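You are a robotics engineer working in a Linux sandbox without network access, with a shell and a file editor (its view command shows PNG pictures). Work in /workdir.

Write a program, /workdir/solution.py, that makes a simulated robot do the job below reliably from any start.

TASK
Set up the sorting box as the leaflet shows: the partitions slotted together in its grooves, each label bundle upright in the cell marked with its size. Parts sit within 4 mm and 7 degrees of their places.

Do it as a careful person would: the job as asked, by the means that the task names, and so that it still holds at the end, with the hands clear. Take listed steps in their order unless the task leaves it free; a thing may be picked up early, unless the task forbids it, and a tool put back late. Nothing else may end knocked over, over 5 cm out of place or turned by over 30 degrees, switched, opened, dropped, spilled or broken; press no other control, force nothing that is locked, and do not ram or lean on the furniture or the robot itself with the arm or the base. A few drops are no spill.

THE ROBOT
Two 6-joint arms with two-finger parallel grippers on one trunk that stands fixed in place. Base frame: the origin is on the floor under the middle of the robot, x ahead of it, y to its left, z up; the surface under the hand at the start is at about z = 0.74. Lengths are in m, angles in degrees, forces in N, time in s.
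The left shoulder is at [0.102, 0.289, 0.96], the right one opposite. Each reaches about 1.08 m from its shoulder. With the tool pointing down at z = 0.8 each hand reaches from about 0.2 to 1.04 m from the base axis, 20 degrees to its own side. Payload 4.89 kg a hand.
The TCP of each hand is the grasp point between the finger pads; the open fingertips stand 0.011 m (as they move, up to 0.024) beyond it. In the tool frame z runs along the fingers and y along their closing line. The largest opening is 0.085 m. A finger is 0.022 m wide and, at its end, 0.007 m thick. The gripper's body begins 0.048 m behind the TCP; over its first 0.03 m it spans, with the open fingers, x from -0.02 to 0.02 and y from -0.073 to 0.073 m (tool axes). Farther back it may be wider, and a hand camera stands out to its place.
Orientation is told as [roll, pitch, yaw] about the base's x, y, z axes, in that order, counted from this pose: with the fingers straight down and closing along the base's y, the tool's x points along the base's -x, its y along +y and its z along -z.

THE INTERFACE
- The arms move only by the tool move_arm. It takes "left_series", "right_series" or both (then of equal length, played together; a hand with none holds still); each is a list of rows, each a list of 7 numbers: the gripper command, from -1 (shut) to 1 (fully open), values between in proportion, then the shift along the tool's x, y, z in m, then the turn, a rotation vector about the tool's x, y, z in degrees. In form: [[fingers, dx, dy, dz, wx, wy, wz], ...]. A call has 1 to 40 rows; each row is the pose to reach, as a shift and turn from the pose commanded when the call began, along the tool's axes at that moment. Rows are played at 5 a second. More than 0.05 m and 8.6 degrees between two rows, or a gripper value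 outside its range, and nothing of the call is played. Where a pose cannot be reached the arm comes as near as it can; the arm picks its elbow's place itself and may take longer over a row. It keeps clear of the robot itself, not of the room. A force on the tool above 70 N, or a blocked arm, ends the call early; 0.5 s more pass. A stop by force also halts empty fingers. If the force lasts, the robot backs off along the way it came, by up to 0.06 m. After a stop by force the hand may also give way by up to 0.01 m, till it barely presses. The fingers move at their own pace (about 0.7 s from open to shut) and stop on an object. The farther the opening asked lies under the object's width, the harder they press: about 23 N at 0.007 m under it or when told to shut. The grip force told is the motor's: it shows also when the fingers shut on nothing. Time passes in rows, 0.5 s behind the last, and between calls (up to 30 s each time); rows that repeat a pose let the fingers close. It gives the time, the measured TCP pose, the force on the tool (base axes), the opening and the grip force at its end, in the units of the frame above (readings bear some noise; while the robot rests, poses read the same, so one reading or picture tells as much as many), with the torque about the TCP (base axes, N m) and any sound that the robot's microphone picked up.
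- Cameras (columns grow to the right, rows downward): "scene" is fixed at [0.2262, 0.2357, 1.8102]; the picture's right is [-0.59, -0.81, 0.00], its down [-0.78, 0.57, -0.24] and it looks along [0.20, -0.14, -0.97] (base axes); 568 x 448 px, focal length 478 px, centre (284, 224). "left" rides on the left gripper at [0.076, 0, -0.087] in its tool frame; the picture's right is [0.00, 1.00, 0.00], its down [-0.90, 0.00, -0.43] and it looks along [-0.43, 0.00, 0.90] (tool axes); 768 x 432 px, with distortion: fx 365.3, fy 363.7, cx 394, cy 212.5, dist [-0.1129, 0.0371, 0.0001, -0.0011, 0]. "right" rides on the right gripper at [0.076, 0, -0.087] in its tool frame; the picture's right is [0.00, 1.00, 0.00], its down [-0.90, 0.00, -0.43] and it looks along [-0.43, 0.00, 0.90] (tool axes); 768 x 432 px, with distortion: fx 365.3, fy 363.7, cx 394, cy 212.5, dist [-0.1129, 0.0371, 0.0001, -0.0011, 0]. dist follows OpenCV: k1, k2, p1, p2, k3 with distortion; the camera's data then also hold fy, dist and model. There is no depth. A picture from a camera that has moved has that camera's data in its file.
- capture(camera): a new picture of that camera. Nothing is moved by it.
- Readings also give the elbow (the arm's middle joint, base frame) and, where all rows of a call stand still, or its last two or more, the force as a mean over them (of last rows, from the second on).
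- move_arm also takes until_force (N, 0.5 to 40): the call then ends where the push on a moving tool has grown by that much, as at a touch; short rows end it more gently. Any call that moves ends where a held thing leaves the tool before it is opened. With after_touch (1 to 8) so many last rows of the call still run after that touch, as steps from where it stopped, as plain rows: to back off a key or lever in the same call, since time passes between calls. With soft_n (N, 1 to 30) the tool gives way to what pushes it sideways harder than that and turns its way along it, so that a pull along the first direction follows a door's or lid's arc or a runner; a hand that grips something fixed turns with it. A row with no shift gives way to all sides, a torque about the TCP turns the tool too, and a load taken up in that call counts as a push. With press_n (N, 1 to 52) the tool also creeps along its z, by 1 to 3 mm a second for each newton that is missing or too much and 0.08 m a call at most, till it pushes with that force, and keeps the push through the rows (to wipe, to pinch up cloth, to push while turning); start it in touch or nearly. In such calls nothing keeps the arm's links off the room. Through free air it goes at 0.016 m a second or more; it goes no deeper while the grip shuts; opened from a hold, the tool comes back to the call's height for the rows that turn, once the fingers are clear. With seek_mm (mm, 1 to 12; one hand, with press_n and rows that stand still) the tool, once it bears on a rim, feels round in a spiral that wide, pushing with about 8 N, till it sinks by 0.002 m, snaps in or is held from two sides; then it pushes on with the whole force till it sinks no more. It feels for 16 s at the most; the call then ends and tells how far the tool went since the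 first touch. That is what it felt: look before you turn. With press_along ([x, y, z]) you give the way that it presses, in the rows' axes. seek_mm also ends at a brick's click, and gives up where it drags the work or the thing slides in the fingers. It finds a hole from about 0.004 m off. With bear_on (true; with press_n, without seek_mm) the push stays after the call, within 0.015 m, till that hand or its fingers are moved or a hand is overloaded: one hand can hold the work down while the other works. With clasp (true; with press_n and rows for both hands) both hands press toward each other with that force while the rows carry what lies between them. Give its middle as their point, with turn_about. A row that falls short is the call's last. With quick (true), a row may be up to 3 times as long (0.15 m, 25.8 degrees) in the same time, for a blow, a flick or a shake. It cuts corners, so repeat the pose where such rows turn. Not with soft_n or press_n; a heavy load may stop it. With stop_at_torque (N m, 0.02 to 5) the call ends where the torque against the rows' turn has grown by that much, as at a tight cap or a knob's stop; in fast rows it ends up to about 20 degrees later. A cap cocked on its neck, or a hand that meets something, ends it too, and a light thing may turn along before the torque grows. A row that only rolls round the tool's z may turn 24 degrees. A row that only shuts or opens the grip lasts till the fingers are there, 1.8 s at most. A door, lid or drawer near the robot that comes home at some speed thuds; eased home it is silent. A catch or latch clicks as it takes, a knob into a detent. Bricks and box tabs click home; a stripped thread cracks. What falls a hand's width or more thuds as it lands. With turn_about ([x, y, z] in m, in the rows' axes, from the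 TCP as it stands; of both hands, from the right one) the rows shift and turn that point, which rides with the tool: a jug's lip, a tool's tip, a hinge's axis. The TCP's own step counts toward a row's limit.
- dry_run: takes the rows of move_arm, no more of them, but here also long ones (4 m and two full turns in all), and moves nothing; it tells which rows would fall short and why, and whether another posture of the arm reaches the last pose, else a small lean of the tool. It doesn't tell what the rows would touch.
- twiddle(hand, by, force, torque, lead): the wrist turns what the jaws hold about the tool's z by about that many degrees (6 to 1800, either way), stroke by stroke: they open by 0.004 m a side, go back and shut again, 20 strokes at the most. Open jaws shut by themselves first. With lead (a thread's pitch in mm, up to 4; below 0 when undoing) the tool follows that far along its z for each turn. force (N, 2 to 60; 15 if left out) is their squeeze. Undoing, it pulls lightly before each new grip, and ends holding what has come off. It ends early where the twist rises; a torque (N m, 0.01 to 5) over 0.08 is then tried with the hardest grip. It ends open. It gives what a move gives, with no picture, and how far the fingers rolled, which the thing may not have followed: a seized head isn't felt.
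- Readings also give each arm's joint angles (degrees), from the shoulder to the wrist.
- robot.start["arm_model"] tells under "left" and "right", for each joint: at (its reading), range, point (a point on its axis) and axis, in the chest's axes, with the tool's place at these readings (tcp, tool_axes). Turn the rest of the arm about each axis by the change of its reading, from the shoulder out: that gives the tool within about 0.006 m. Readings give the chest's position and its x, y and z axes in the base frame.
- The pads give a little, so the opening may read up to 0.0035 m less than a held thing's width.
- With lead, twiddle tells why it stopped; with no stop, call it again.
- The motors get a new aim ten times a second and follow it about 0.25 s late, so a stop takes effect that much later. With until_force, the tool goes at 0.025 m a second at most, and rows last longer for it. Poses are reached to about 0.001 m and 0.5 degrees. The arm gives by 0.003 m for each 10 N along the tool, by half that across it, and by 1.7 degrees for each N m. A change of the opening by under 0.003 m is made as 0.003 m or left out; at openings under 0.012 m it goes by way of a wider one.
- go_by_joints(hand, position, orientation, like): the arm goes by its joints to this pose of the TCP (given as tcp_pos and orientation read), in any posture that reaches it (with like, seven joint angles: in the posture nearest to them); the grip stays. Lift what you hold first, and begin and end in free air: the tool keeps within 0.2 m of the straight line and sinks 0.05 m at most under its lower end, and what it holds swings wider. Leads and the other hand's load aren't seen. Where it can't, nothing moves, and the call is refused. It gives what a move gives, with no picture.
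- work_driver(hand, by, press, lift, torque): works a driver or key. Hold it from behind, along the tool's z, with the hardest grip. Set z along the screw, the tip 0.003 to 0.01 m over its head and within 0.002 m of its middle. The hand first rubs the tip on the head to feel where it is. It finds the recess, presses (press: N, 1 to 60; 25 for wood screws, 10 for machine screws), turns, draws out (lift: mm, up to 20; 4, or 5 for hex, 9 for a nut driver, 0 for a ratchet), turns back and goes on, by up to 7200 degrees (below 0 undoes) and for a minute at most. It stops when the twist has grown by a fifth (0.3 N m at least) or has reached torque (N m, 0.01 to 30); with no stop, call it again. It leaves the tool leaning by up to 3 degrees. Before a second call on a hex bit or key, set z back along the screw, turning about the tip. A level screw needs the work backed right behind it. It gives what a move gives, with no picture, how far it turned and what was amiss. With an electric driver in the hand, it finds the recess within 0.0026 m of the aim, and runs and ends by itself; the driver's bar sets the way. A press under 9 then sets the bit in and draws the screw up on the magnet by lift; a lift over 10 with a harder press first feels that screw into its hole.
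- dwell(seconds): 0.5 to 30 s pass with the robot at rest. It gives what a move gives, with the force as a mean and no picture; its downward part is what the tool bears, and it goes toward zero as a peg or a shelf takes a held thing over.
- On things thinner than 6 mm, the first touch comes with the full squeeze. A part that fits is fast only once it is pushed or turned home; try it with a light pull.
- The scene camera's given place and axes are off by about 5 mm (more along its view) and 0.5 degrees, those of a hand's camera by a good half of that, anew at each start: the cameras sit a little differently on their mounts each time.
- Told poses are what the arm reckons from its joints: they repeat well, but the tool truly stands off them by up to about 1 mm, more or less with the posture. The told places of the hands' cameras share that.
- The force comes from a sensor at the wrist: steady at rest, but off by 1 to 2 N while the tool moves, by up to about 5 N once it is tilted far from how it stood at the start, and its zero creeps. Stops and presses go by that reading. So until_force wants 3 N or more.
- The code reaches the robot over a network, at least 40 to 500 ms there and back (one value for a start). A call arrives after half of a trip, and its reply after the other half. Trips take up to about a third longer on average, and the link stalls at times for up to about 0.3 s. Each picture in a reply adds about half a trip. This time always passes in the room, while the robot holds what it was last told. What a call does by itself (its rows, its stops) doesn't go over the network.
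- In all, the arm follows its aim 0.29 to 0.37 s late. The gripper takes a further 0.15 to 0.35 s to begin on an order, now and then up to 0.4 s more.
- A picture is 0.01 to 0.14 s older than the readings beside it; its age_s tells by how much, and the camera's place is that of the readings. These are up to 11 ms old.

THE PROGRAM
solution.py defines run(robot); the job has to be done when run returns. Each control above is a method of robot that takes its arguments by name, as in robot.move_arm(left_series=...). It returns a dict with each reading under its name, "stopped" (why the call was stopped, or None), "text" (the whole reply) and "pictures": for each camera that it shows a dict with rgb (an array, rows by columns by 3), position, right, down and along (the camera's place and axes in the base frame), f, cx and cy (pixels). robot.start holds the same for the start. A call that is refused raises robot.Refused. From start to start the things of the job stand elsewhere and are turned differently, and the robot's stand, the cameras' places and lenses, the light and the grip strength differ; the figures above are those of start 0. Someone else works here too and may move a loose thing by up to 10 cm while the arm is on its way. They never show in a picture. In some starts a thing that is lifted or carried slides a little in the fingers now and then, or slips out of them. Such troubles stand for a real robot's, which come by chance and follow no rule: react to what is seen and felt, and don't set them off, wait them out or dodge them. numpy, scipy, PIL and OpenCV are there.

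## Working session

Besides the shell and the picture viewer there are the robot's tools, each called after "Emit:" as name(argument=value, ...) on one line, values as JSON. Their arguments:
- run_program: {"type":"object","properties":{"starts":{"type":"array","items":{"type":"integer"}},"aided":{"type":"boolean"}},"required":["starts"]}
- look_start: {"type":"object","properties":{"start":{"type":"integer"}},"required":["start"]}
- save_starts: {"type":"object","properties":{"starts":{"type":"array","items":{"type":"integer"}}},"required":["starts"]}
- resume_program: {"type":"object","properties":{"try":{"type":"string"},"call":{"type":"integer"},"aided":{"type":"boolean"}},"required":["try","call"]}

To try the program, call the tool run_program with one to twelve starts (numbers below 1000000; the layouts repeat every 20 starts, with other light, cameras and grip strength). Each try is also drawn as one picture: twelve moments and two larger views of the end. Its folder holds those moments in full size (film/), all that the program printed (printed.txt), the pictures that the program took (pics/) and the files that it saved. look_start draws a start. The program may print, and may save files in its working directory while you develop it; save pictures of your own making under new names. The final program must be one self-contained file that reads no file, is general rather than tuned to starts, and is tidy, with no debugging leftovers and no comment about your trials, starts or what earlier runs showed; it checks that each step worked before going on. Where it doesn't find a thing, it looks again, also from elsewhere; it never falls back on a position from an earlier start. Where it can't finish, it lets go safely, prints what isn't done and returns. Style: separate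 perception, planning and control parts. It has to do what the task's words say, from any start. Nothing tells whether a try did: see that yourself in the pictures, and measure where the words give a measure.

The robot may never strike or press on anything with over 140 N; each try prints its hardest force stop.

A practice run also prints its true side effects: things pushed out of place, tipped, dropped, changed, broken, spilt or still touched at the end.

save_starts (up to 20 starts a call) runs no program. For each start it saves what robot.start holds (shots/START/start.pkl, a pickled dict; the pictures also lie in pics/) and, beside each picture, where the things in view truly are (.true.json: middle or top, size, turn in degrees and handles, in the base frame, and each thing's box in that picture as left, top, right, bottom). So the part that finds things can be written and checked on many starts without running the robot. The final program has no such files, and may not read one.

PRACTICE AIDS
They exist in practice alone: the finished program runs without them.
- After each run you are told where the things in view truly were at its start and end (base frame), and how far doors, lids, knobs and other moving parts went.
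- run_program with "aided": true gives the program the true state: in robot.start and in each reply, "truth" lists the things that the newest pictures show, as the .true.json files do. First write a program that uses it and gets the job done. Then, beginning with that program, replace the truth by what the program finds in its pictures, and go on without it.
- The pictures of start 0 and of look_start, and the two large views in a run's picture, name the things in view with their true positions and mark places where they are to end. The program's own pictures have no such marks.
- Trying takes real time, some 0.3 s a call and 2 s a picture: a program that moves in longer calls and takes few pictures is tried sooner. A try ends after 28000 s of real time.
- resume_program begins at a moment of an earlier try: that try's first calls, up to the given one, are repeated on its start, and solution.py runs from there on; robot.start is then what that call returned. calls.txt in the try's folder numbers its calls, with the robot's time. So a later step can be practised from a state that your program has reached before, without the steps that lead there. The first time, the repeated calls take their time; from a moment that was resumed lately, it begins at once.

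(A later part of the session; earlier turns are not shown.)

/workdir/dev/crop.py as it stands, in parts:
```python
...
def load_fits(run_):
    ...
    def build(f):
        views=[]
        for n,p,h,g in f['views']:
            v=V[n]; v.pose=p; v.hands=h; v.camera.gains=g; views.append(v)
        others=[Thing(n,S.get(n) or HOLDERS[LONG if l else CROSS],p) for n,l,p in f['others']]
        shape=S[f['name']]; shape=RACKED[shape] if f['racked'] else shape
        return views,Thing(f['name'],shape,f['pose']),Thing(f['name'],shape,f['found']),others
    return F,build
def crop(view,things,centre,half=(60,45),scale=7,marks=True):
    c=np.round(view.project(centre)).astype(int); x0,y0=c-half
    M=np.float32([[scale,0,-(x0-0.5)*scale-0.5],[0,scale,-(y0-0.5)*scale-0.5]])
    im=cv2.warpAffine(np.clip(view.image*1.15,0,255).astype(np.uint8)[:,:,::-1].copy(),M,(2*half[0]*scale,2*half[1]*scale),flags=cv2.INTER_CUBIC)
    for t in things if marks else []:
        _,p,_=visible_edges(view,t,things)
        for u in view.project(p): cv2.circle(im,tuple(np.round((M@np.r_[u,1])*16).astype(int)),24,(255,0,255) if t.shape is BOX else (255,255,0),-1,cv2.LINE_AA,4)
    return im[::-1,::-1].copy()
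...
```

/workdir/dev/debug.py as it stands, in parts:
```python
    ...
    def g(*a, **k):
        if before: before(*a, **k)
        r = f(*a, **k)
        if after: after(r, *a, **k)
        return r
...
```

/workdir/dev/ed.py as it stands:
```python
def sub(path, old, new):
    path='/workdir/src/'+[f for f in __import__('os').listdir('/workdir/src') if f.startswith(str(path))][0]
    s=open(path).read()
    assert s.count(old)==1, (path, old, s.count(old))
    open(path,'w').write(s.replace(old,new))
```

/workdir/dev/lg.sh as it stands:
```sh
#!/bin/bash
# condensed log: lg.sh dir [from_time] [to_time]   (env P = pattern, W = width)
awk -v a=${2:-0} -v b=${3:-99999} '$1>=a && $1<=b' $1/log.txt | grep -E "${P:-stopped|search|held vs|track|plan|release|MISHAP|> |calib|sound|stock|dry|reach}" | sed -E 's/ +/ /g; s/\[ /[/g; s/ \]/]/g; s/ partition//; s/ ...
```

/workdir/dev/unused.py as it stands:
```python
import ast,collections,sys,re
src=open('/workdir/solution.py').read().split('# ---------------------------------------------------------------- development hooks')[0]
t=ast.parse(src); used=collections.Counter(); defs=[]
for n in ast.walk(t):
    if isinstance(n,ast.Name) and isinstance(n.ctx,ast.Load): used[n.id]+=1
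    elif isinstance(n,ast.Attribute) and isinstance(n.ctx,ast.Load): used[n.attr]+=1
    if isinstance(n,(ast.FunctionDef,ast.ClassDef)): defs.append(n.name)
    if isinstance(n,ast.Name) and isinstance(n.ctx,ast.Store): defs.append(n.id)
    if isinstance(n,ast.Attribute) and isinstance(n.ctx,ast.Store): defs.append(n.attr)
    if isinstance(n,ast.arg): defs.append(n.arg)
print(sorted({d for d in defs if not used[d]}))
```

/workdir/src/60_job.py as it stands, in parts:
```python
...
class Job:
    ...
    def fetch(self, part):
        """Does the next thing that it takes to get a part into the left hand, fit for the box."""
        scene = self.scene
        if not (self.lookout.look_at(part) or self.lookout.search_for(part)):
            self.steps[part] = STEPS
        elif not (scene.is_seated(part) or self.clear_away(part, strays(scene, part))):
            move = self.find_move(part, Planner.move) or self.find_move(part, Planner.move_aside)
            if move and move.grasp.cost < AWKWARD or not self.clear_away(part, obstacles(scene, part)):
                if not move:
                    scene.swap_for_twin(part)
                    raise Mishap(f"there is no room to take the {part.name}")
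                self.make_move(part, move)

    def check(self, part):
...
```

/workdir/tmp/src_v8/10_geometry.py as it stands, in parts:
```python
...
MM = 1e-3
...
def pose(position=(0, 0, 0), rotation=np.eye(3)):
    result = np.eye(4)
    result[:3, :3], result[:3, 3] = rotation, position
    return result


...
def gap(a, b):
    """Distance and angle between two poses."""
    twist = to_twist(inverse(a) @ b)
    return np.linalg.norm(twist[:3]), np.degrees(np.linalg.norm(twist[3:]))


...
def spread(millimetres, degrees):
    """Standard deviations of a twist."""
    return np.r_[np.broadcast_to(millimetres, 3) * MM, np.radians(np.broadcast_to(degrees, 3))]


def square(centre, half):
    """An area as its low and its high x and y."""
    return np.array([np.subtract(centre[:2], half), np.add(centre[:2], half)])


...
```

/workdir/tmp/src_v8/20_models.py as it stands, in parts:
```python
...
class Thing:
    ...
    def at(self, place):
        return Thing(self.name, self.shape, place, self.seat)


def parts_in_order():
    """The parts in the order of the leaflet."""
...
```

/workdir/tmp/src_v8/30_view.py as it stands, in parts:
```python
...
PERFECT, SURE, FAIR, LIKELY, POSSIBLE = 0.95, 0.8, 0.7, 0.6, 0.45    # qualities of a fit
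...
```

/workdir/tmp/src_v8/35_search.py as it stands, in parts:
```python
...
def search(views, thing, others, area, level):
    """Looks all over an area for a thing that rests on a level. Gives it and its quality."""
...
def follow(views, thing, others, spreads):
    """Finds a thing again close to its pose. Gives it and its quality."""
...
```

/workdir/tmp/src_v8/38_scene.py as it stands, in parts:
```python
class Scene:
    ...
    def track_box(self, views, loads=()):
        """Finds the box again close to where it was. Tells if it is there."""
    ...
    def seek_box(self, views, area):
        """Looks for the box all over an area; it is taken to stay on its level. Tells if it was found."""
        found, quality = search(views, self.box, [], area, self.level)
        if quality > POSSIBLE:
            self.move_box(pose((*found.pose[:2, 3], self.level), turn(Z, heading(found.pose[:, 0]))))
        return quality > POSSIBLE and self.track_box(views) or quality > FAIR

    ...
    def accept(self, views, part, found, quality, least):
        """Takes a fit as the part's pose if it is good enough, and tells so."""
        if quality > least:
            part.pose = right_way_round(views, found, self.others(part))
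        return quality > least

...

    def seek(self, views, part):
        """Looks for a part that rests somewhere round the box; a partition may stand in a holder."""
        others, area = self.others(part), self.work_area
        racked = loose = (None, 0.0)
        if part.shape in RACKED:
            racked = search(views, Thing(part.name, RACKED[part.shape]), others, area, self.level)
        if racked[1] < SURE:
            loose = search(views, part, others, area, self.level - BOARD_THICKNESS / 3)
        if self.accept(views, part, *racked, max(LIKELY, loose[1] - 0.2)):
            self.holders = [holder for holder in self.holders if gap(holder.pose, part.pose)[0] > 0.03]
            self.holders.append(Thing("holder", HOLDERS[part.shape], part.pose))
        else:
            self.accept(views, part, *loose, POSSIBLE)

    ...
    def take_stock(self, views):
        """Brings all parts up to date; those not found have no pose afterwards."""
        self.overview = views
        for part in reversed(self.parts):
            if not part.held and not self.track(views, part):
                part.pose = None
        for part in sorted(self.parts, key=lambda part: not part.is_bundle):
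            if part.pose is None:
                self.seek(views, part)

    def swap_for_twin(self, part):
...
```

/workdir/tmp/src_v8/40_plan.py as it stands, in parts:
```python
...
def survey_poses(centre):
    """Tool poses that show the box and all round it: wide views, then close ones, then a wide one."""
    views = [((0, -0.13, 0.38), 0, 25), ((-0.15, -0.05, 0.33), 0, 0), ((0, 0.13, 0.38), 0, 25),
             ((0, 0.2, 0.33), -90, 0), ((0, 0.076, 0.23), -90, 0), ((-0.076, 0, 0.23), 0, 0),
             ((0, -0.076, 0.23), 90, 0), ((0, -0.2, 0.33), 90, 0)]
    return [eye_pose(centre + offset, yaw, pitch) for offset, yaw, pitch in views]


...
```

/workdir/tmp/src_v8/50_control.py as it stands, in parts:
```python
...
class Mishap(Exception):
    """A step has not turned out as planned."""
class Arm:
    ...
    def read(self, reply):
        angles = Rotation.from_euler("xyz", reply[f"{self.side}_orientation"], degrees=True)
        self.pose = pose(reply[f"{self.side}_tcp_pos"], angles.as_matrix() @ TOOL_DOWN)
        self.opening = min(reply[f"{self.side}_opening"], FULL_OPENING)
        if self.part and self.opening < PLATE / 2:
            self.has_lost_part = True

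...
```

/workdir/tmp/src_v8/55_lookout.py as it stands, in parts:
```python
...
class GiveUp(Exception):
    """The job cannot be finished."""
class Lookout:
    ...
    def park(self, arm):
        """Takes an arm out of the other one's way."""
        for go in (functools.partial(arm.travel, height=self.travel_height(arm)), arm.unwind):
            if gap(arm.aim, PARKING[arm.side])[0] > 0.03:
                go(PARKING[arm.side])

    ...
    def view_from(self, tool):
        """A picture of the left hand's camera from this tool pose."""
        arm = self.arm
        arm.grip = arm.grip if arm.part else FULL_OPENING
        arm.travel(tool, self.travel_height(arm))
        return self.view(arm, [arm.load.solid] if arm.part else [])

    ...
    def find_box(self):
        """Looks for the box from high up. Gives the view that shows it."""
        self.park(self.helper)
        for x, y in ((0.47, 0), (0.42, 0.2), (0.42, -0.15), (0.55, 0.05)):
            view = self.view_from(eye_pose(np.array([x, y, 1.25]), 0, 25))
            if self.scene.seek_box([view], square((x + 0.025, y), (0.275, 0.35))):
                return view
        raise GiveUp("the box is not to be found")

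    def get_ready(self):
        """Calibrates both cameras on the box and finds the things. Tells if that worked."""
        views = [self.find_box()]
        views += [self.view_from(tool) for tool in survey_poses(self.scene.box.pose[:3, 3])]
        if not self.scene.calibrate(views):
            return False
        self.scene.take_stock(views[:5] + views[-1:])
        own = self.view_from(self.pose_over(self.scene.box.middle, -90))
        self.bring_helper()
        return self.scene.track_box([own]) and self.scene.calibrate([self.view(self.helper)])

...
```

View /workdir/tmp/a.png

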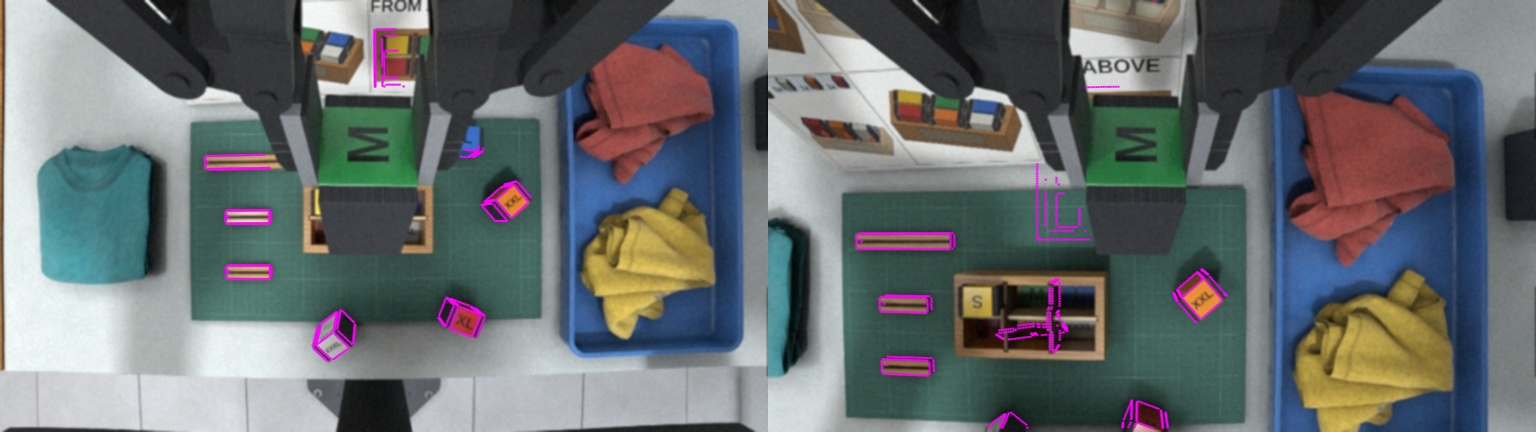

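```bash
cd /workdir && python - <<'EOF'
exec(open('/workdir/dev/ed.py').read())
sub(40,'''    """Tool poses that show the box and all round it: wide views, then close ones, then a wide one."""
    views = [((0, -0.13, 0.38), 0, 25), ((-0.15, -0.05, 0.33), 0, 0), ((0, 0.13, 0.38), 0, 25),
             ((0, 0.2, 0.33), -90, 0), ((0, 0.076, 0.23), -90, 0), ((-0.076, 0, 0.23), 0, 0),
             ((0, -0.076, 0.23), 90, 0), ((0, -0.2, 0.33), 90, 0)]
''','''    """Tool poses that show the box and all round it: five wide views, three close ones and a wide one."""
    views = [((0, 0, 0.5), 0, 25), ((0, -0.13, 0.38), 0, 25), ((-0.15, -0.05, 0.33), 0, 0),
             ((0, 0.13, 0.38), 0, 25), ((0, 0.2, 0.33), -90, 0), ((0, 0.076, 0.23), -90, 0),
             ((-0.076, 0, 0.23), 0, 0), ((0, -0.076, 0.23), 90, 0), ((0, -0.2, 0.33), 90, 0)]
''')
sub(55,'''        """Looks for the box from high up. Gives the view that shows it."""
''','''        """Looks for the box from high up, at one place after another."""
''')
sub(55,'''                return view
        raise GiveUp("the box is not to be found")
''','''                return
        raise GiveUp("the box is not to be found")
''')
sub(55,'''        views = [self.find_box()]
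        views += [self.view_from(tool) for tool in survey_poses(self.scene.box.pose[:3, 3])]
''','''        self.find_box()
        views = [self.view_from(tool) for tool in survey_poses(self.scene.box.pose[:3, 3])]
''')
sub(55,'''        views = [self.find_box()]
        poses = survey_poses(self.scene.box.pose[:3, 3])
        views += [self.view_from(tool) for tool in poses[:4] + poses[-1:]]
        self.scene.track_box(views)
        self.scene.take_stock(views)
''','''        scene = self.scene
        self.park(self.helper)
        if scene.box.pose is None:
            self.find_box()
        poses = survey_poses(scene.box.pose[:3, 3])
        views = [self.view_from(tool) for tool in poses[:5] + poses[-1:]]
        if not (scene.track_box(views) or scene.seek_box(views, scene.work_area)):
            self.find_box()
            raise Mishap("the box is far from where it was")
        scene.take_stock(views)
''')
sub(38,'''        for part in sorted(self.parts, key=lambda part: not part.is_bundle):
            if part.pose is None:
                self.seek(views, part)
''','''        for find in (self.seek_seated, self.seek):
            for part in sorted(self.parts, key=lambda part: not part.is_bundle):
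                if part.pose is None:
                    find(views, part)
''')
sub(38,'''    def seek(self, views, part):
''','''    def seek_seated(self, views, part):
        """Looks for a part in its seat."""
        seated = part.at(self.box.pose @ part.seat)
        self.accept(views, part, *follow(views, seated, self.others(part), spread(1, 2)), LIKELY)

    def seek(self, views, part):
''')
EOF
cat > dev/t31.py <<'EOF'
# t31.py i n runs... : seat hypothesis in survey views; multi-view box search
__name__='x'
exec(open('/workdir/dev/crop.py').read())
i,n=map(int,sys.argv[1:3]); P={p.name:p for p in parts_in_order()}; rng=np.random.default_rng(i); res=collections.defaultdict(list)
for run_ in sys.argv[3:][i::n]:
    F,build=load_fits(run_); B=[f for f in F if f['kind']=='follow' and f['name']=='box' and len(f['views'])==6 and f['q']>0.6 and f['t']<1500]
    first=[f for f in F if f['kind']=='search' and len(f['views'])==6][0]
    views,_,_,others=build(first); box=[o for o in others if o.name=='box'][0]
    for p in P.values():
        res['start',p.is_bundle].append(follow(views,p.at(box.pose@p.seat),[box],spread(1,2))[1])
    for f in B[:1]+B[1:][-1:]:
        views,_,box,others=build(f)
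        for p in P.values():
            inbox=[o for o in others if o.name in P and np.linalg.norm(o.middle-p.at(box.pose@p.seat).middle)<4*MM]
            q=follow(views,p.at(box.pose@p.seat),[box]+[o for o in others if o.name!=p.name and o not in inbox],spread(1,2))[1]
            res['seated' if inbox else 'empty',p.is_bundle].append(q)
            if not inbox and q>0.5: print('   high',run_,f['t'],p.name,round(q,2))
        t0=time.time(); g,q=search(views,box,[],square(box.middle+(0.05,-0.06,0),(0.28,0.35)),box.pose[2,3])
        print(run_[5:],round(f['t']),'held' if len(views[0].hands)>2 else '', 'q%.2f'%q,'%.1f mm %.1f deg'%(gap(g.pose,box.pose)[0]*1e3,gap(g.pose,box.pose)[1]),'%.0fs'%(time.time()-t0),flush=True)
for k in sorted(res): print(k,len(res[k]),np.percentile(res[k],[0,10,50,90,100]))
EOF
export OMP_NUM_THREADS=1; R=$(ls -d runs/024_* runs/023_* runs/022_start10[0-3]); time (python dev/t31.py 0 2 $R > tmp/o0.txt 2>&1 & python dev/t31.py 1 2 $R > tmp/o1.txt 2>&1; wait); cat tmp/o0.txt tmp/o1.txt
```

```text
022_start100 608 held q0.74 0.3 mm 0.1 deg 4s
   high runs/022_start100 1283.9 bundle S 0.7
022_start100 1284 held q0.67 0.4 mm 0.0 deg 4s
023_start100 776 held q0.80 0.1 mm 0.2 deg 4s
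023_start100 908 held q0.72 0.4 mm 0.2 deg 4s
023_start104 737 held q0.67 0.0 mm 0.0 deg 4s
023_start206 354 held q0.91 0.2 mm 0.1 deg 4s
023_start215 653 held q0.85 0.1 mm 0.1 deg 4s
024_start222 375 held q0.87 0.2 mm 0.3 deg 4s
024_start222 1350 held q0.61 0.6 mm 0.2 deg 4s
024_start227 257 held q1.01 0.1 mm 0.1 deg 4s
024_start227 1480  q0.58 0.0 mm 0.1 deg 4s
024_start229 204 held q1.02 0.2 mm 0.1 deg 4s
024_start229 621  q0.81 0.0 mm 0.0 deg 4s
024_start231 444 held q0.87 0.2 mm 0.1 deg 4s
024_start231 776 held q0.80 0.1 mm 0.1 deg 4s
024_start234 443  q0.78 0.0 mm 0.0 deg 4s
024_start234 967  q0.68 0.1 mm 0.1 deg 3s
('empty', False) 12 [0.   0.   0.12 0.2  0.23]
('empty', True) 83 [-0.09 -0.03  0.08  0.17  0.7 ]
('seated', False) 39 [0.7  0.81 0.91 0.97 1.03]
('seated', True) 19 [0.7  0.7  0.83 0.89 0.97]
('start', False) 33 [-0.08 -0.04  0.06  0.16  0.19]
('start', True) 66 [-0.07 -0.04  0.03  0.11  0.13]
022_start101 543 held q0.74 0.3 mm 0.1 deg 4s
022_start103 462 held q0.79 0.3 mm 0.1 deg 3s
022_start103 931 held q0.72 0.3 mm 0.1 deg 4s
023_start103 1101 held q0.71 0.2 mm 0.2 deg 4s
023_start201 373 held q0.91 0.2 mm 0.1 deg 4s
023_start201 536  q0.77 0.1 mm 0.1 deg 4s
023_start212 250 held q1.01 0.1 mm 0.1 deg 4s
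023_start212 821 held q0.63 0.4 mm 0.1 deg 4s
024_start225 592 held q0.70 0.2 mm 0.1 deg 4s
024_start228 406  q0.75 0.1 mm 0.1 deg 4s
024_start230 209 held q1.02 0.2 mm 0.0 deg 4s
024_start230 1323 held q0.60 0.6 mm 0.2 deg 4s
024_start233 262 held q0.93 0.2 mm 0.1 deg 4s
   high runs/024_start233 1475.6 left cross partition 0.82
   high runs/024_start233 1475.6 bundle S 0.77
024_start233 1476 held q0.82 0.3 mm 0.1 deg 4s
024_start236 363 held q0.86 0.0 mm 0.1 deg 4s
('empty', False) 13 [-0.07 -0.03  0.15  0.22  0.82]
('empty', True) 74 [-0.07 -0.01  0.07  0.16  0.77]
('seated', False) 32 [0.62 0.76 0.91 0.98 1.02]
('seated', True) 16 [0.7  0.7  0.83 0.93 0.99]
('start', False) 33 [-0.06 -0.    0.03  0.13  0.18]
('start', True) 66 [-0.08 -0.05  0.03  0.1   0.14]
real	5m26.143s
user	10m16.618s
sys	0m1.921s
```

```bash
cd /workdir && P="MISHAP|> (pick|hand|set|insert|survey|put|search)|track |SABO|fallen|plan|held vs" W=140 dev/lg.sh runs/024_start227 90 460 | head -44; echo; P="MISHAP|> (pick|hand|set|insert|survey|put|search)|track |SABO|plan" W=140 dev/lg.sh runs/024_start231 700 1400 | head -44
```

```text
 90.9 track long True seated False [163.1 -74.8 -11.5] [0.2 0.1 -0.] dbg2
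 90.9 plan left long ('grasp', '[0. 0. 44.4] [180. 0. 0.]', 3, 23, 'cost 3.9', False)
 90.9 > pick left long
 106.9 > insert
 112.3 #41 l rows 20 at [480.4 56.9 865.2] off [0.1 0.3 -0.2] [-0.1 0.1 -0.] op 0.0 F [-0.2 -0.2 0.5] j7 -64 SABOTAGE drop
 112.3 MISHAP the long has slipped out of the fingers
 138.1 search_fallen long q1.09 [488.5 44.4 781.2] [-82. -57.7 75.9] dbg3
 165.5 track long True seated False [-10.5 -8.4 20.6] [-88.5 15.5 7.3] dbg4
 165.5 plan left long None
 173.0 plan right long ('grasp', '[-67. -17. 39.1] [-15.2 -119.5 -119.5]', 34, 54, 'cost 4.3', False)
 173.0 > pick right long
 199.7 > hand_over
 229.2 > survey
 256.7 > insert
 282.8 held vs seat True [-0.6 -0.5 44.4] [-0.1 2.8 -0.1] dbg6
 286.5 held vs seat True [-0.6 0.2 37.8] [0.3 2.8 -0.2] dbg7
 291.1 held vs seat True [-0.3 -0.3 48.6] [-0.1 3.5 -0.2] dbg8
 295.1 held vs seat True [-0.6 -0.1 37.5] [-0.3 2.9 0.4] dbg9
 299.7 held vs seat True [-0.5 0.1 48.5] [0. 3.3 -0.1] dbg10
 303.9 held vs seat True [-0.7 0. 37.] [0.1 2.6 -0.2] dbg11
 308.6 held vs seat True [-0.2 0.8 48.2] [0.1 3.4 -0.2] dbg12
 312.6 held vs seat True [-0.7 -0.1 36.8] [0. 2.9 -0.4] dbg13
 317.2 held vs seat True [-0.4 0.1 48.1] [0.1 3.1 0.2] dbg14
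 321.4 held vs seat True [-0.6 0.2 36.6] [0.1 2.6 0.2] dbg15
 326.0 held vs seat True [-0.2 0.2 47.7] [0. 2.7 0.2] dbg16
 330.1 held vs seat True [-0.5 0.1 36.1] [0. 1.7 0.2] dbg17
 333.3 MISHAP the long does not go in
 339.6 > survey
 372.9 > insert
 389.1 MISHAP the long has slipped out of the fingers
 413.5 search_fallen long q1.08 [463.6 31.2 783.1] [55.8 78. 59.3] dbg19
 441.7 track long True seated False [-23.4 16.8 23.1] [89.4 14.8 -10.5] dbg20
 441.7 plan left long None
 449.1 plan right long ('grasp', '[-59.9 17. 38.] [16.8 -118.6 118.6]', 34, 54, 'cost 2.8', False)
 449.1 > pick right long

 718.3 track S True seated False [5.7 15.7 34.] [0.3 -0.1 -22.8] dbg24
 718.3 plan left S ('grasp', '[0. 0. 34.7] [0. 180. 0.]', 30, 50, 'cost 0.3', False)
 718.3 > pick left S
 732.9 > survey
 776.1 > insert
 787.2 MISHAP the S has slipped out of the fingers
 835.7 track S False seated False [195.2 -21.7 -15.2] [-1.6 89.7 2.4] dbg27
 859.0 plan left S ('grasp', '[0. 0. 28.7] [-0. -90. -0.]', 30, 50, 'cost 0.0', '[549.1 -193.5 770.2] [-69.3 69.3 69.3]')
 859.0 > pick left S
 895.8 > set_down left
 933.2 track S True seated False [-197.6 0.8 -15.4] [-0.9 89.4 -0.6] dbg29
 933.2 plan left S ('grasp', '[0. 0. 37.4] [-0. -135. -0.]', 30, 50, 'cost 1.9', '[489.1 -193.5 773.2] [0. 0. 0.]')
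 933.2 > pick left S
 957.7 > set_down left
 992.7 track S True seated False [197. -62.5 -12.6] [-0.1 -0.2 89.8] dbg30
 992.7 plan left S ('grasp', '[0. 0. 34.7] [0. 180. 0.]', 30, 50, 'cost 0.0', False)
 992.7 > pick left S
1008.4 > insert
1011.7 MISHAP the S has slipped out of the fingers
1055.2 track S True seated False [79.5 -89.6 -12.4] [-179.6 -1.5 0.2] dbg32
1055.2 plan left S ('grasp', '[0. 0. 33.4] [-0. -0. -90.]', 42, 62, 'cost 2.0', '[549.1 -193.7 773.2] [180. 0. 0.]')
1055.2 > pick left S
1077.3 > set_down left
1085.2 MISHAP the S has slipped out of the fingers
1134.5 track S True seated False [-197.6 1.7 -11.9] [125.9 -128.2 -0.3] dbg34
1134.5 plan left S ('grasp', '[-0. 0. 37.4] [0. -45. 0.]', 30, 50, 'cost 2.4', '[629. 6.6 770.2] [-69.3 69.3 69.3]')
1134.5 > pick left S
1163.9 > set_down left
1208.6 track S False seated False [0.1 -82.9 -15.] [0.9 90. -0.9] dbg35
1232.5 plan left S ('grasp', '[-0. 0. 37.4] [166.3 -0. 68.9]', 30, 50, 'cost 0.3', '[548.8 -193.7 773.2] [0. 0. 0.]')
1232.5 > pick left S
1264.2 > set_down left
1300.0 track S True seated False [198.2 -2.8 -12.3] [-0.1 -0.3 88.9] dbg37
1300.0 plan left S ('grasp', '[0. 0. 34.7] [0. 180. 0.]', 30, 50, 'cost 0.0', False)
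1300.0 > pick left S
1316.6 > insert
1357.0 track S True seated True [-0. -0. 0.] [0.3 0.5 -0.2] dbg40
1376.8 track M True seated False [221.4 -66.8 -12.1] [0.6 -0.3 -84.4] dbg41
1376.8 plan left M ('grasp', '[0. 0. 33.4] [127.3 -127.3 0.]', 42, 62, 'cost 2.0', False)
1376.8 > pick left M
1395.2 > insert
```

```bash
cd /workdir && awk '$1>=270 && $1<=296' runs/024_start227/log.txt | grep -vE "capture" | sed -E 's/ +/ /g' | cut -c1-150; cat dev/t23.py; P="MISHAP|> (pick|hand|set|insert|survey|put|search)|track |SABO|plan|held vs" W=140 dev/lg.sh runs/024_start227 449 640; python dev/crop.py runs/024_start227 tmp/a.png 282.8 286.5
```

```text
 270.8 #95 l rows 21 at [480.1 42.6 912. ] off [ 0.3 -0. -0.2] [-0.1 0. -0. ] op 2.9 F [-0.5 -0.3 0.2] j7 -45 
 272.6 #96 l rows 5 at [480.3 52.6 865.2] off [-0.3 0.1 -0.2] [0.2 0.2 0.2] op 2.9 F [-0.6 -0.1 0.1] j7 -62 
 277.6 #97 r rows 21 at [ 518.3 -292.4 998.9] off [-0.5 -1.1 -0.9] [ 0.1 0.3 -0.1] op 43.9 F [-0.3 -0.4 1.3] j7 -92 
 280.2 #98 r rows 9 at [ 606.2 -123.1 932. ] off [-0.5 -0.3 -0.9] [0.2 0.2 0.1] op 43.9 F [-0.4 -0.7 1.6] j7 -126 
 282.8 #99 l rows 9 feel at [480.2 52.9 852.9] off [-0. -0. 0.1] [0.2 0.2 0.2] op 2.9 F [-0.6 0. 0.9] j7 -62 
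 282.8 follow box q0.88 [ 0.1 -0. -0. ] [ 0. 0. -0.]
 282.8 follow long partition q0.87 [ 0.2 -0.3 -3.5] [ 0.1 -0.5 0. ]
 282.8 held vs seat True [-0.6 -0.5 44.4] [-0.1 2.8 -0.1] dbg6
 286.5 #102 l rows 11 feel at [480.7 52.4 846.4] off [ 1.6 0.1 -4.3] [-0.2 -0.1 0.1] op 2.9 F [-0.6 -0.5 1. ] j7 -61 stopped in row 8 (left hand): the
 286.5 follow box q0.86 [ 0. -0. 0.] [-0. 0. 0.]
 286.5 follow long partition q0.84 [-0.3 -0.1 -0.1] [ 0.1 -0.3 0. ]
 286.5 held vs seat True [-0.6 0.2 37.8] [ 0.3 2.8 -0.2] dbg7
 289.7 #105 l rows 5 at [480.4 52.3 857.4] off [-0. -0.3 -0.8] [-0. 0.1 0. ] op 2.9 F [-0.9 -0.1 -0.2] j7 -61 
 291.1 #106 l rows 3 feel at [480.4 52.2 857.3] off [ 0.4 -0.3 -0.7] [0.1 0.1 0.1] op 2.9 F [-0.8 0. 0.2] j7 -61 
 291.1 follow box q0.88 [0.1 0.1 0. ] [ 0. 0. -0.]
 291.1 follow long partition q0.88 [ 0.6 0.1 -0.1] [ 0. 0.2 -0. ]
 291.1 held vs seat True [-0.3 -0.3 48.6] [-0.1 3.5 -0.2] dbg8
 295.1 #109 l rows 12 feel at [480.8 52.8 846.2] off [ 1.8 0.1 -3.8] [ 0.4 0. -0.3] op 2.9 F [-0.6 0.6 0.9] j7 -61 stopped in row 9 (left hand): the f
 295.1 follow box q0.86 [-0.2 -0.2 0. ] [-0. 0. 0.]
 295.1 follow long partition q0.90 [-0.1 -0.2 0.1] [ 0.1 -0.3 0. ]
 295.1 held vs seat True [-0.6 -0.1 37.5] [-0.3 2.9 0.4] dbg9
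__name__='x'
exec(open('/workdir/dev/crop.py').read())
rows=[]
for a in sys.argv[1:]:
    run_,t=a.split('@'); t=float(t); F,build=load_fits('runs/'+run_)
    f=[f for f in F if abs(f['t']-t)<0.6 and f['name'].startswith(os.environ.get('NAME','long')) and f['q']>0.5][0]
    views,thing,found,others=build(f)
    rows.append(np.hstack([crop(v,[found],found.middle,(175,110),2,marks=True) for v in (views*2)[:2]]))
cv2.imwrite('tmp/a.png',np.vstack(rows))
 449.1 plan right long ('grasp', '[-59.9 17. 38.] [16.8 -118.6 118.6]', 34, 54, 'cost 2.8', False)
 449.1 > pick right long
 497.3 > hand_over
 524.1 > survey
 557.5 > insert
 584.4 held vs seat True [-1.5 0.4 45.6] [-0.3 4. 0.1] dbg22
 588.9 held vs seat True [1. -0.1 33.3] [-0.3 2.9 0.1] dbg23
 592.5 held vs seat True [-0.2 -0.4 26.9] [-0. -0.2 -0.1] dbg24
 605.2 track long True seated True [-0.1 -0.4 0.] [-0.3 -0. -0.] dbg25
 623.1 track left cross True seated False [75.1 -139.8 -11.9] [-0. 0.1 -90.] dbg26
 623.1 plan left left cross ('grasp', '[0. 0. 59.4] [180. 0. 0.]', 3, 23, 'cost 0.3', False)
 623.1 > pick left left cross
 636.3 > insert
```

View /workdir/runs/024_start227/dbg_007_held.jpg

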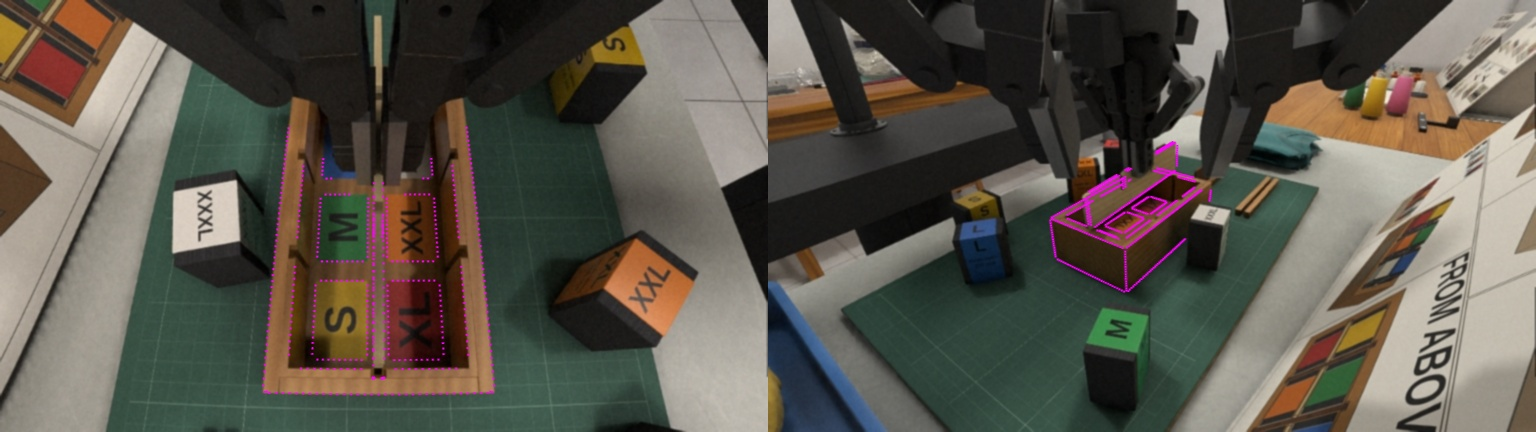

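```bash
cd /workdir && wc -l src/*.py && cat dev/build.sh && python dev/unused.py
```

```text
  160 src/10_geometry.py
  239 src/20_models.py
  222 src/30_view.py
  221 src/35_search.py
  211 src/38_scene.py
  360 src/40_plan.py
  159 src/50_control.py
  164 src/55_lookout.py
  271 src/60_job.py
 2007 total
#!/bin/bash
# build.sh [final | "python dict of sabotage settings"]
cd /workdir; cat src/[0-9]*.py > solution.py
if [ "$1" != final ]; then cat dev/debug.py >> solution.py; [ -n "$1" ] && echo "_SAB.update($1)" >> solution.py; fi
python -c "import ast;ast.parse(open('solution.py').read())"
['_', '__init__', 'run']
```

```bash
cd /workdir && cat src/60_job.py
```

```text
# ======================================================================================
# The job
# ======================================================================================

STEPS = 24    # that one part may take


class Job:
    """The left arm puts the parts in while the right one watches; that one also helps to fetch them."""

    def __init__(self, robot):
        self.scene = Scene()
        self.arms = self.arm, self.helper = Arm(robot, "left"), Arm(robot, "right")
        self.lookout = Lookout(robot, self.scene, self.arm, self.helper)
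        self.failed = collections.defaultdict(list)    # the holds that came to nothing, by part
        self.cleared = set()    # parts, each with another one that was moved out of its way
        self.steps = collections.Counter()    # taken so far, by part
        self.entries = 0    # tries to put the held part in

    def make_way_for(self, arm):
        self.lookout.park(self.helper if arm is self.arm else self.arm)

    def planner(self, arm):
        self.make_way_for(arm)
        reaches = functools.partial(arm.reaches, height=self.lookout.travel_height(arm))
        return Planner(self.scene, arm.side, reaches, self.failed)

    def rise(self, arm):
        arm.rise(self.lookout.travel_height(arm))

    # ---- handling

    def pick(self, arm, part, grasp):
        """Takes a part and lifts it."""
        tool = backed(part.pose @ inverse(grasp.hold), APPROACH)
        arm.grip = grasp.opening
        above = raised(tool, max(0, self.scene.level + TALLEST - lowest_point(tool, grasp.opening)))
        arrived = arm.travel(above, self.lookout.travel_height(arm))
        if arrived and above[2, 3] > tool[2, 3]:
            arrived = arm.feel(tool)
        if not (arrived and arm.close_on(part.pose, grasp)):
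            self.failed[part.name].append(grasp.hold)
            raise Mishap(f"the fingers have missed the {part.name}")
        arm.hold(part, squared(grasp))
        straight = unjammed(self.scene, part)
        if straight is not None:    # wedged, it would lift the box along
            arm.feel(straight @ inverse(arm.grasp.hold))
        self.rise(arm)

    def set_down(self, arm, rest, anyway=False):
        """Puts the held part down in a pose on the mat, or anyway on whatever it meets there."""
        part, tool = arm.part, rest @ inverse(arm.grasp.hold)
        self.lookout.send(arm, raised(tool, self.lookout.travel_height(arm) - tool[2, 3]))
        if arm.feel(raised(tool, 0.012), step=5 * MM, force=4) or gap(arm.pose, tool)[0] < 0.015:
            arm.feel(raised(tool, -8 * MM), step=2 * MM, force=4)
        elif not anyway:
            raise Mishap(f"something is in the way of the {part.name}")
        part.pose = rest
        arm.let_go(arm.grasp.opening)
        self.rise(arm)

    def put_aside(self, arm):
        """Puts the held part down wherever there is room."""
        rest = next(self.planner(arm).rests(arm.part, arm.grasp, attitudes_for(arm.part)), None)
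        if rest is None:
            raise Mishap(f"there is no room to put the {arm.part.name} down")
        self.set_down(arm, rest, anyway=True)

    def offer(self):
        """Holds out the right hand's partition. Gives the grasp with which the left hand can take it."""
        helper = self.helper
        for _ in range(3):
            place, grasp = handover(helper.part, helper.grasp)
            if grasp is None:
                break
            self.make_way_for(helper)
            self.lookout.send(helper, place @ inverse(helper.grasp.hold))
            self.lookout.measure_offer(grasp)
            room = clearance(helper.load.pose @ inverse(grasp.hold), grasp.opening, [helper.solid])
            if gap(place, helper.load.pose)[1] < 12 and room > 2 * MM:
                return grasp
        raise Mishap(f"there is no room for both hands on the {helper.part.name}")

    def hand_over(self):
        """Passes a partition from the right hand to the left one."""
        arm, helper, part = self.arm, self.helper, self.helper.part
        grasp = self.offer()
        arm.grip, place = grasp.opening, helper.load.pose
        if not (arm.move(backed(place @ inverse(grasp.hold), APPROACH)) and arm.close_on(place, grasp)):
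            raise Mishap(f"the left hand has missed the {part.name}")
        opening = helper.grasp.width + 10 * MM
        helper.hold(None)
        arm.hold(part, grasp)
        helper.let_go(opening, 0.12)

    def tool_for(self, place):
        """The left hand's pose that puts its part at a place in the box's axes."""
        return self.scene.box.pose @ place @ inverse(self.arm.grasp.hold)

    def enter(self, seat):
        """Lowers the left hand's part into its seat, looking after each stage. Tells if it went in."""
        arm, scene, part = self.arm, self.scene, self.arm.part
        for number, stage in enumerate(entry_stages(part)):
            arrived = arm.feel(*(self.tool_for(seat @ step) for step in stage), step=2 * MM)
            self.lookout.measure_load()
            actual = inverse(scene.box.pose @ seat) @ arm.load.pose
            if not arrived or is_caught(part, actual, stage[-1]):
                return False
            if number and not part.is_bundle:
                seat = seat @ pose(X * actual[0, 3])    # lengthwise, the groove now knows best
        opening, home = arm.grasp.width + 10 * MM, self.tool_for(seat)
        height = release_height(scene, part, home, (arm.grasp.width, opening))
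        arm.feel(raised(home, height or -1 * MM), force=8)
        rest = arm.pose[2, 3] - home[2, 3]
        if rest > height + 2.5 * MM:
            if not part.is_bundle or rest > HIGHEST_RELEASE:
                return False
            arm.move(raised(arm.aim, 2 * MM))    # the fingers have met something
        part.pose = scene.box.pose @ seat
        arm.let_go(opening)
        return True

    def insert(self):
        """Carries the left hand's part to the box, puts it in and takes the hand away."""
        arm, part = self.arm, self.arm.part
        seat = choose_seat(self.scene, part, arm.grasp.hold)
        hover = seat @ entry_stages(part)[0][0]
        self.make_way_for(arm)
        self.lookout.send(arm, raised(self.tool_for(hover), 0.012))
        self.lookout.bring_helper()
        for _ in range(6):
            if self.enter(seat):
                self.rise(arm)
                return
            arm.rise(self.tool_for(hover)[2, 3])
        raise Mishap(f"the {part.name} does not go in")

    # ---- steps

    def find_move(self, part, choose):
        """The move that is chosen for a part by the first arm that has one."""
        return next(filter(None, (choose(self.planner(arm), part) for arm in self.arms)), None)

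    def make_move(self, part, move):
        arm = self.arm if move.side == "left" else self.helper
        from_box = self.scene.is_astray(part)
        self.make_way_for(arm)
        self.pick(arm, part, move.grasp)
        if move.rest is not None:
            self.set_down(arm, move.rest)
        elif arm is self.helper:
            self.hand_over()
        if from_box:    # it may have pulled others out of their seats
            self.lookout.survey()

    def clear_away(self, part, others):
        """Moves one of some other parts out of a part's way. Tells if there was one to move."""
        for other in others:
            if (part, other) not in self.cleared and self.lookout.look_at(other):
                move = not self.scene.is_seated(other) and self.find_move(other, Planner.move_aside)
                if move:
                    self.make_move(other, move)
                    self.cleared.add((part, other))
                    return True
        return False

    def fetch(self, part):
        """Does the next thing that it takes to get a part into the left hand, fit for the box."""
        scene = self.scene
        if not (self.lookout.look_at(part) or self.lookout.search_for(part)):
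            self.steps[part] = STEPS
        elif not (scene.is_seated(part) or self.clear_away(part, strays(scene, part))):
            move = self.find_move(part, Planner.move) or self.find_move(part, Planner.move_aside)
            if move and move.grasp.cost < AWKWARD or not self.clear_away(part, obstacles(scene, part)):
                if not move:
                    scene.swap_for_twin(part)
                    raise Mishap(f"there is no room to take the {part.name}")
                self.make_move(part, move)

    def check(self, part):
        """Finds out where a part is that was let go of or has fallen."""
        if not self.lookout.look_round(part):
            self.lookout.search_for(part)

    def recover(self):
        """Gets the hands clear after a mishap, and finds what has fallen or moved."""
        for arm in self.arms:
            arm.catch_up()
        fallen = [arm.part for arm in self.arms if arm.has_lost_part]
        for arm in self.arms:
            if arm.has_lost_part:
                self.scene.note_fall(arm.part, arm.load.pose)
                arm.hold(None)
            self.rise(arm)
        if self.helper.part:
            self.put_aside(self.helper)
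        for part in fallen:
            self.check(part)
        if not fallen:
            self.lookout.survey()

    def advance(self, part):
        """Takes the next step that brings a part to its seat."""
        arm = self.arm
        from_above = arm.part is part and arm.grasp.hold[2, 2] < -0.85
        if from_above and self.entries < 2:
            self.entries += 1
            self.insert()
            if not self.scene.track(self.lookout.view_box(), part):
                self.check(part)
        elif arm.part:
            self.put_aside(arm)
        else:
            self.entries = 0
            self.fetch(part)

    def attempt(self, step):
        """Takes a step and gives what it tells, or None after getting over a mishap in it."""
        for action in (step, *[self.recover] * 6):
            try:
                return action()
            except Mishap as mishap:
                print(f"Trying again: {mishap}.")
        raise GiveUp("one mishap follows another")

    def due(self):
        """The first part of the leaflet that is not in its seat; a stubborn bundle is left for later."""
        for part in itertools.filterfalse(self.scene.is_seated, self.scene.parts):
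            if self.steps[part] < STEPS:
                return part
            if not part.is_bundle:
                raise GiveUp(f"the {part.name} could not be put in")
        return None

    def do(self):
        if not any(self.attempt(self.lookout.get_ready) for _ in range(3)):
            raise GiveUp("the box is not seen well enough")
        for _ in range(3):
            self.steps.clear()
            for part in iter(self.due, None):
                self.steps[part] += 1
                self.attempt(functools.partial(self.advance, part))
            if self.attempt(self.lookout.inspect):
                return
        raise GiveUp("not all parts are in their seats")

    def finish(self):
        """Puts down what the hands still hold and takes them away from the work."""
        for arm in self.arms:
            with contextlib.suppress(Mishap):
                if arm.part:
                    self.rise(arm)
                    self.put_aside(arm)
            with contextlib.suppress(Mishap):
                if arm.part:
                    arm.feel(raised(arm.aim, self.scene.level - arm.aim[2, 3]))
            with contextlib.suppress(Mishap):
                if arm.part:
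                    arm.let_go(arm.grasp.opening)
                self.lookout.park(arm)


def run(robot):
    job = Job(robot)
    try:
        job.do()
    except (GiveUp, robot.Refused) as reason:
        print(f"Giving up: {reason}.")
    job.finish()
    missing = [part.name for part in job.scene.parts if not job.scene.is_seated(part)]
    print("Not in place: " + ", ".join(missing) if missing else "All parts are in their places.")
```

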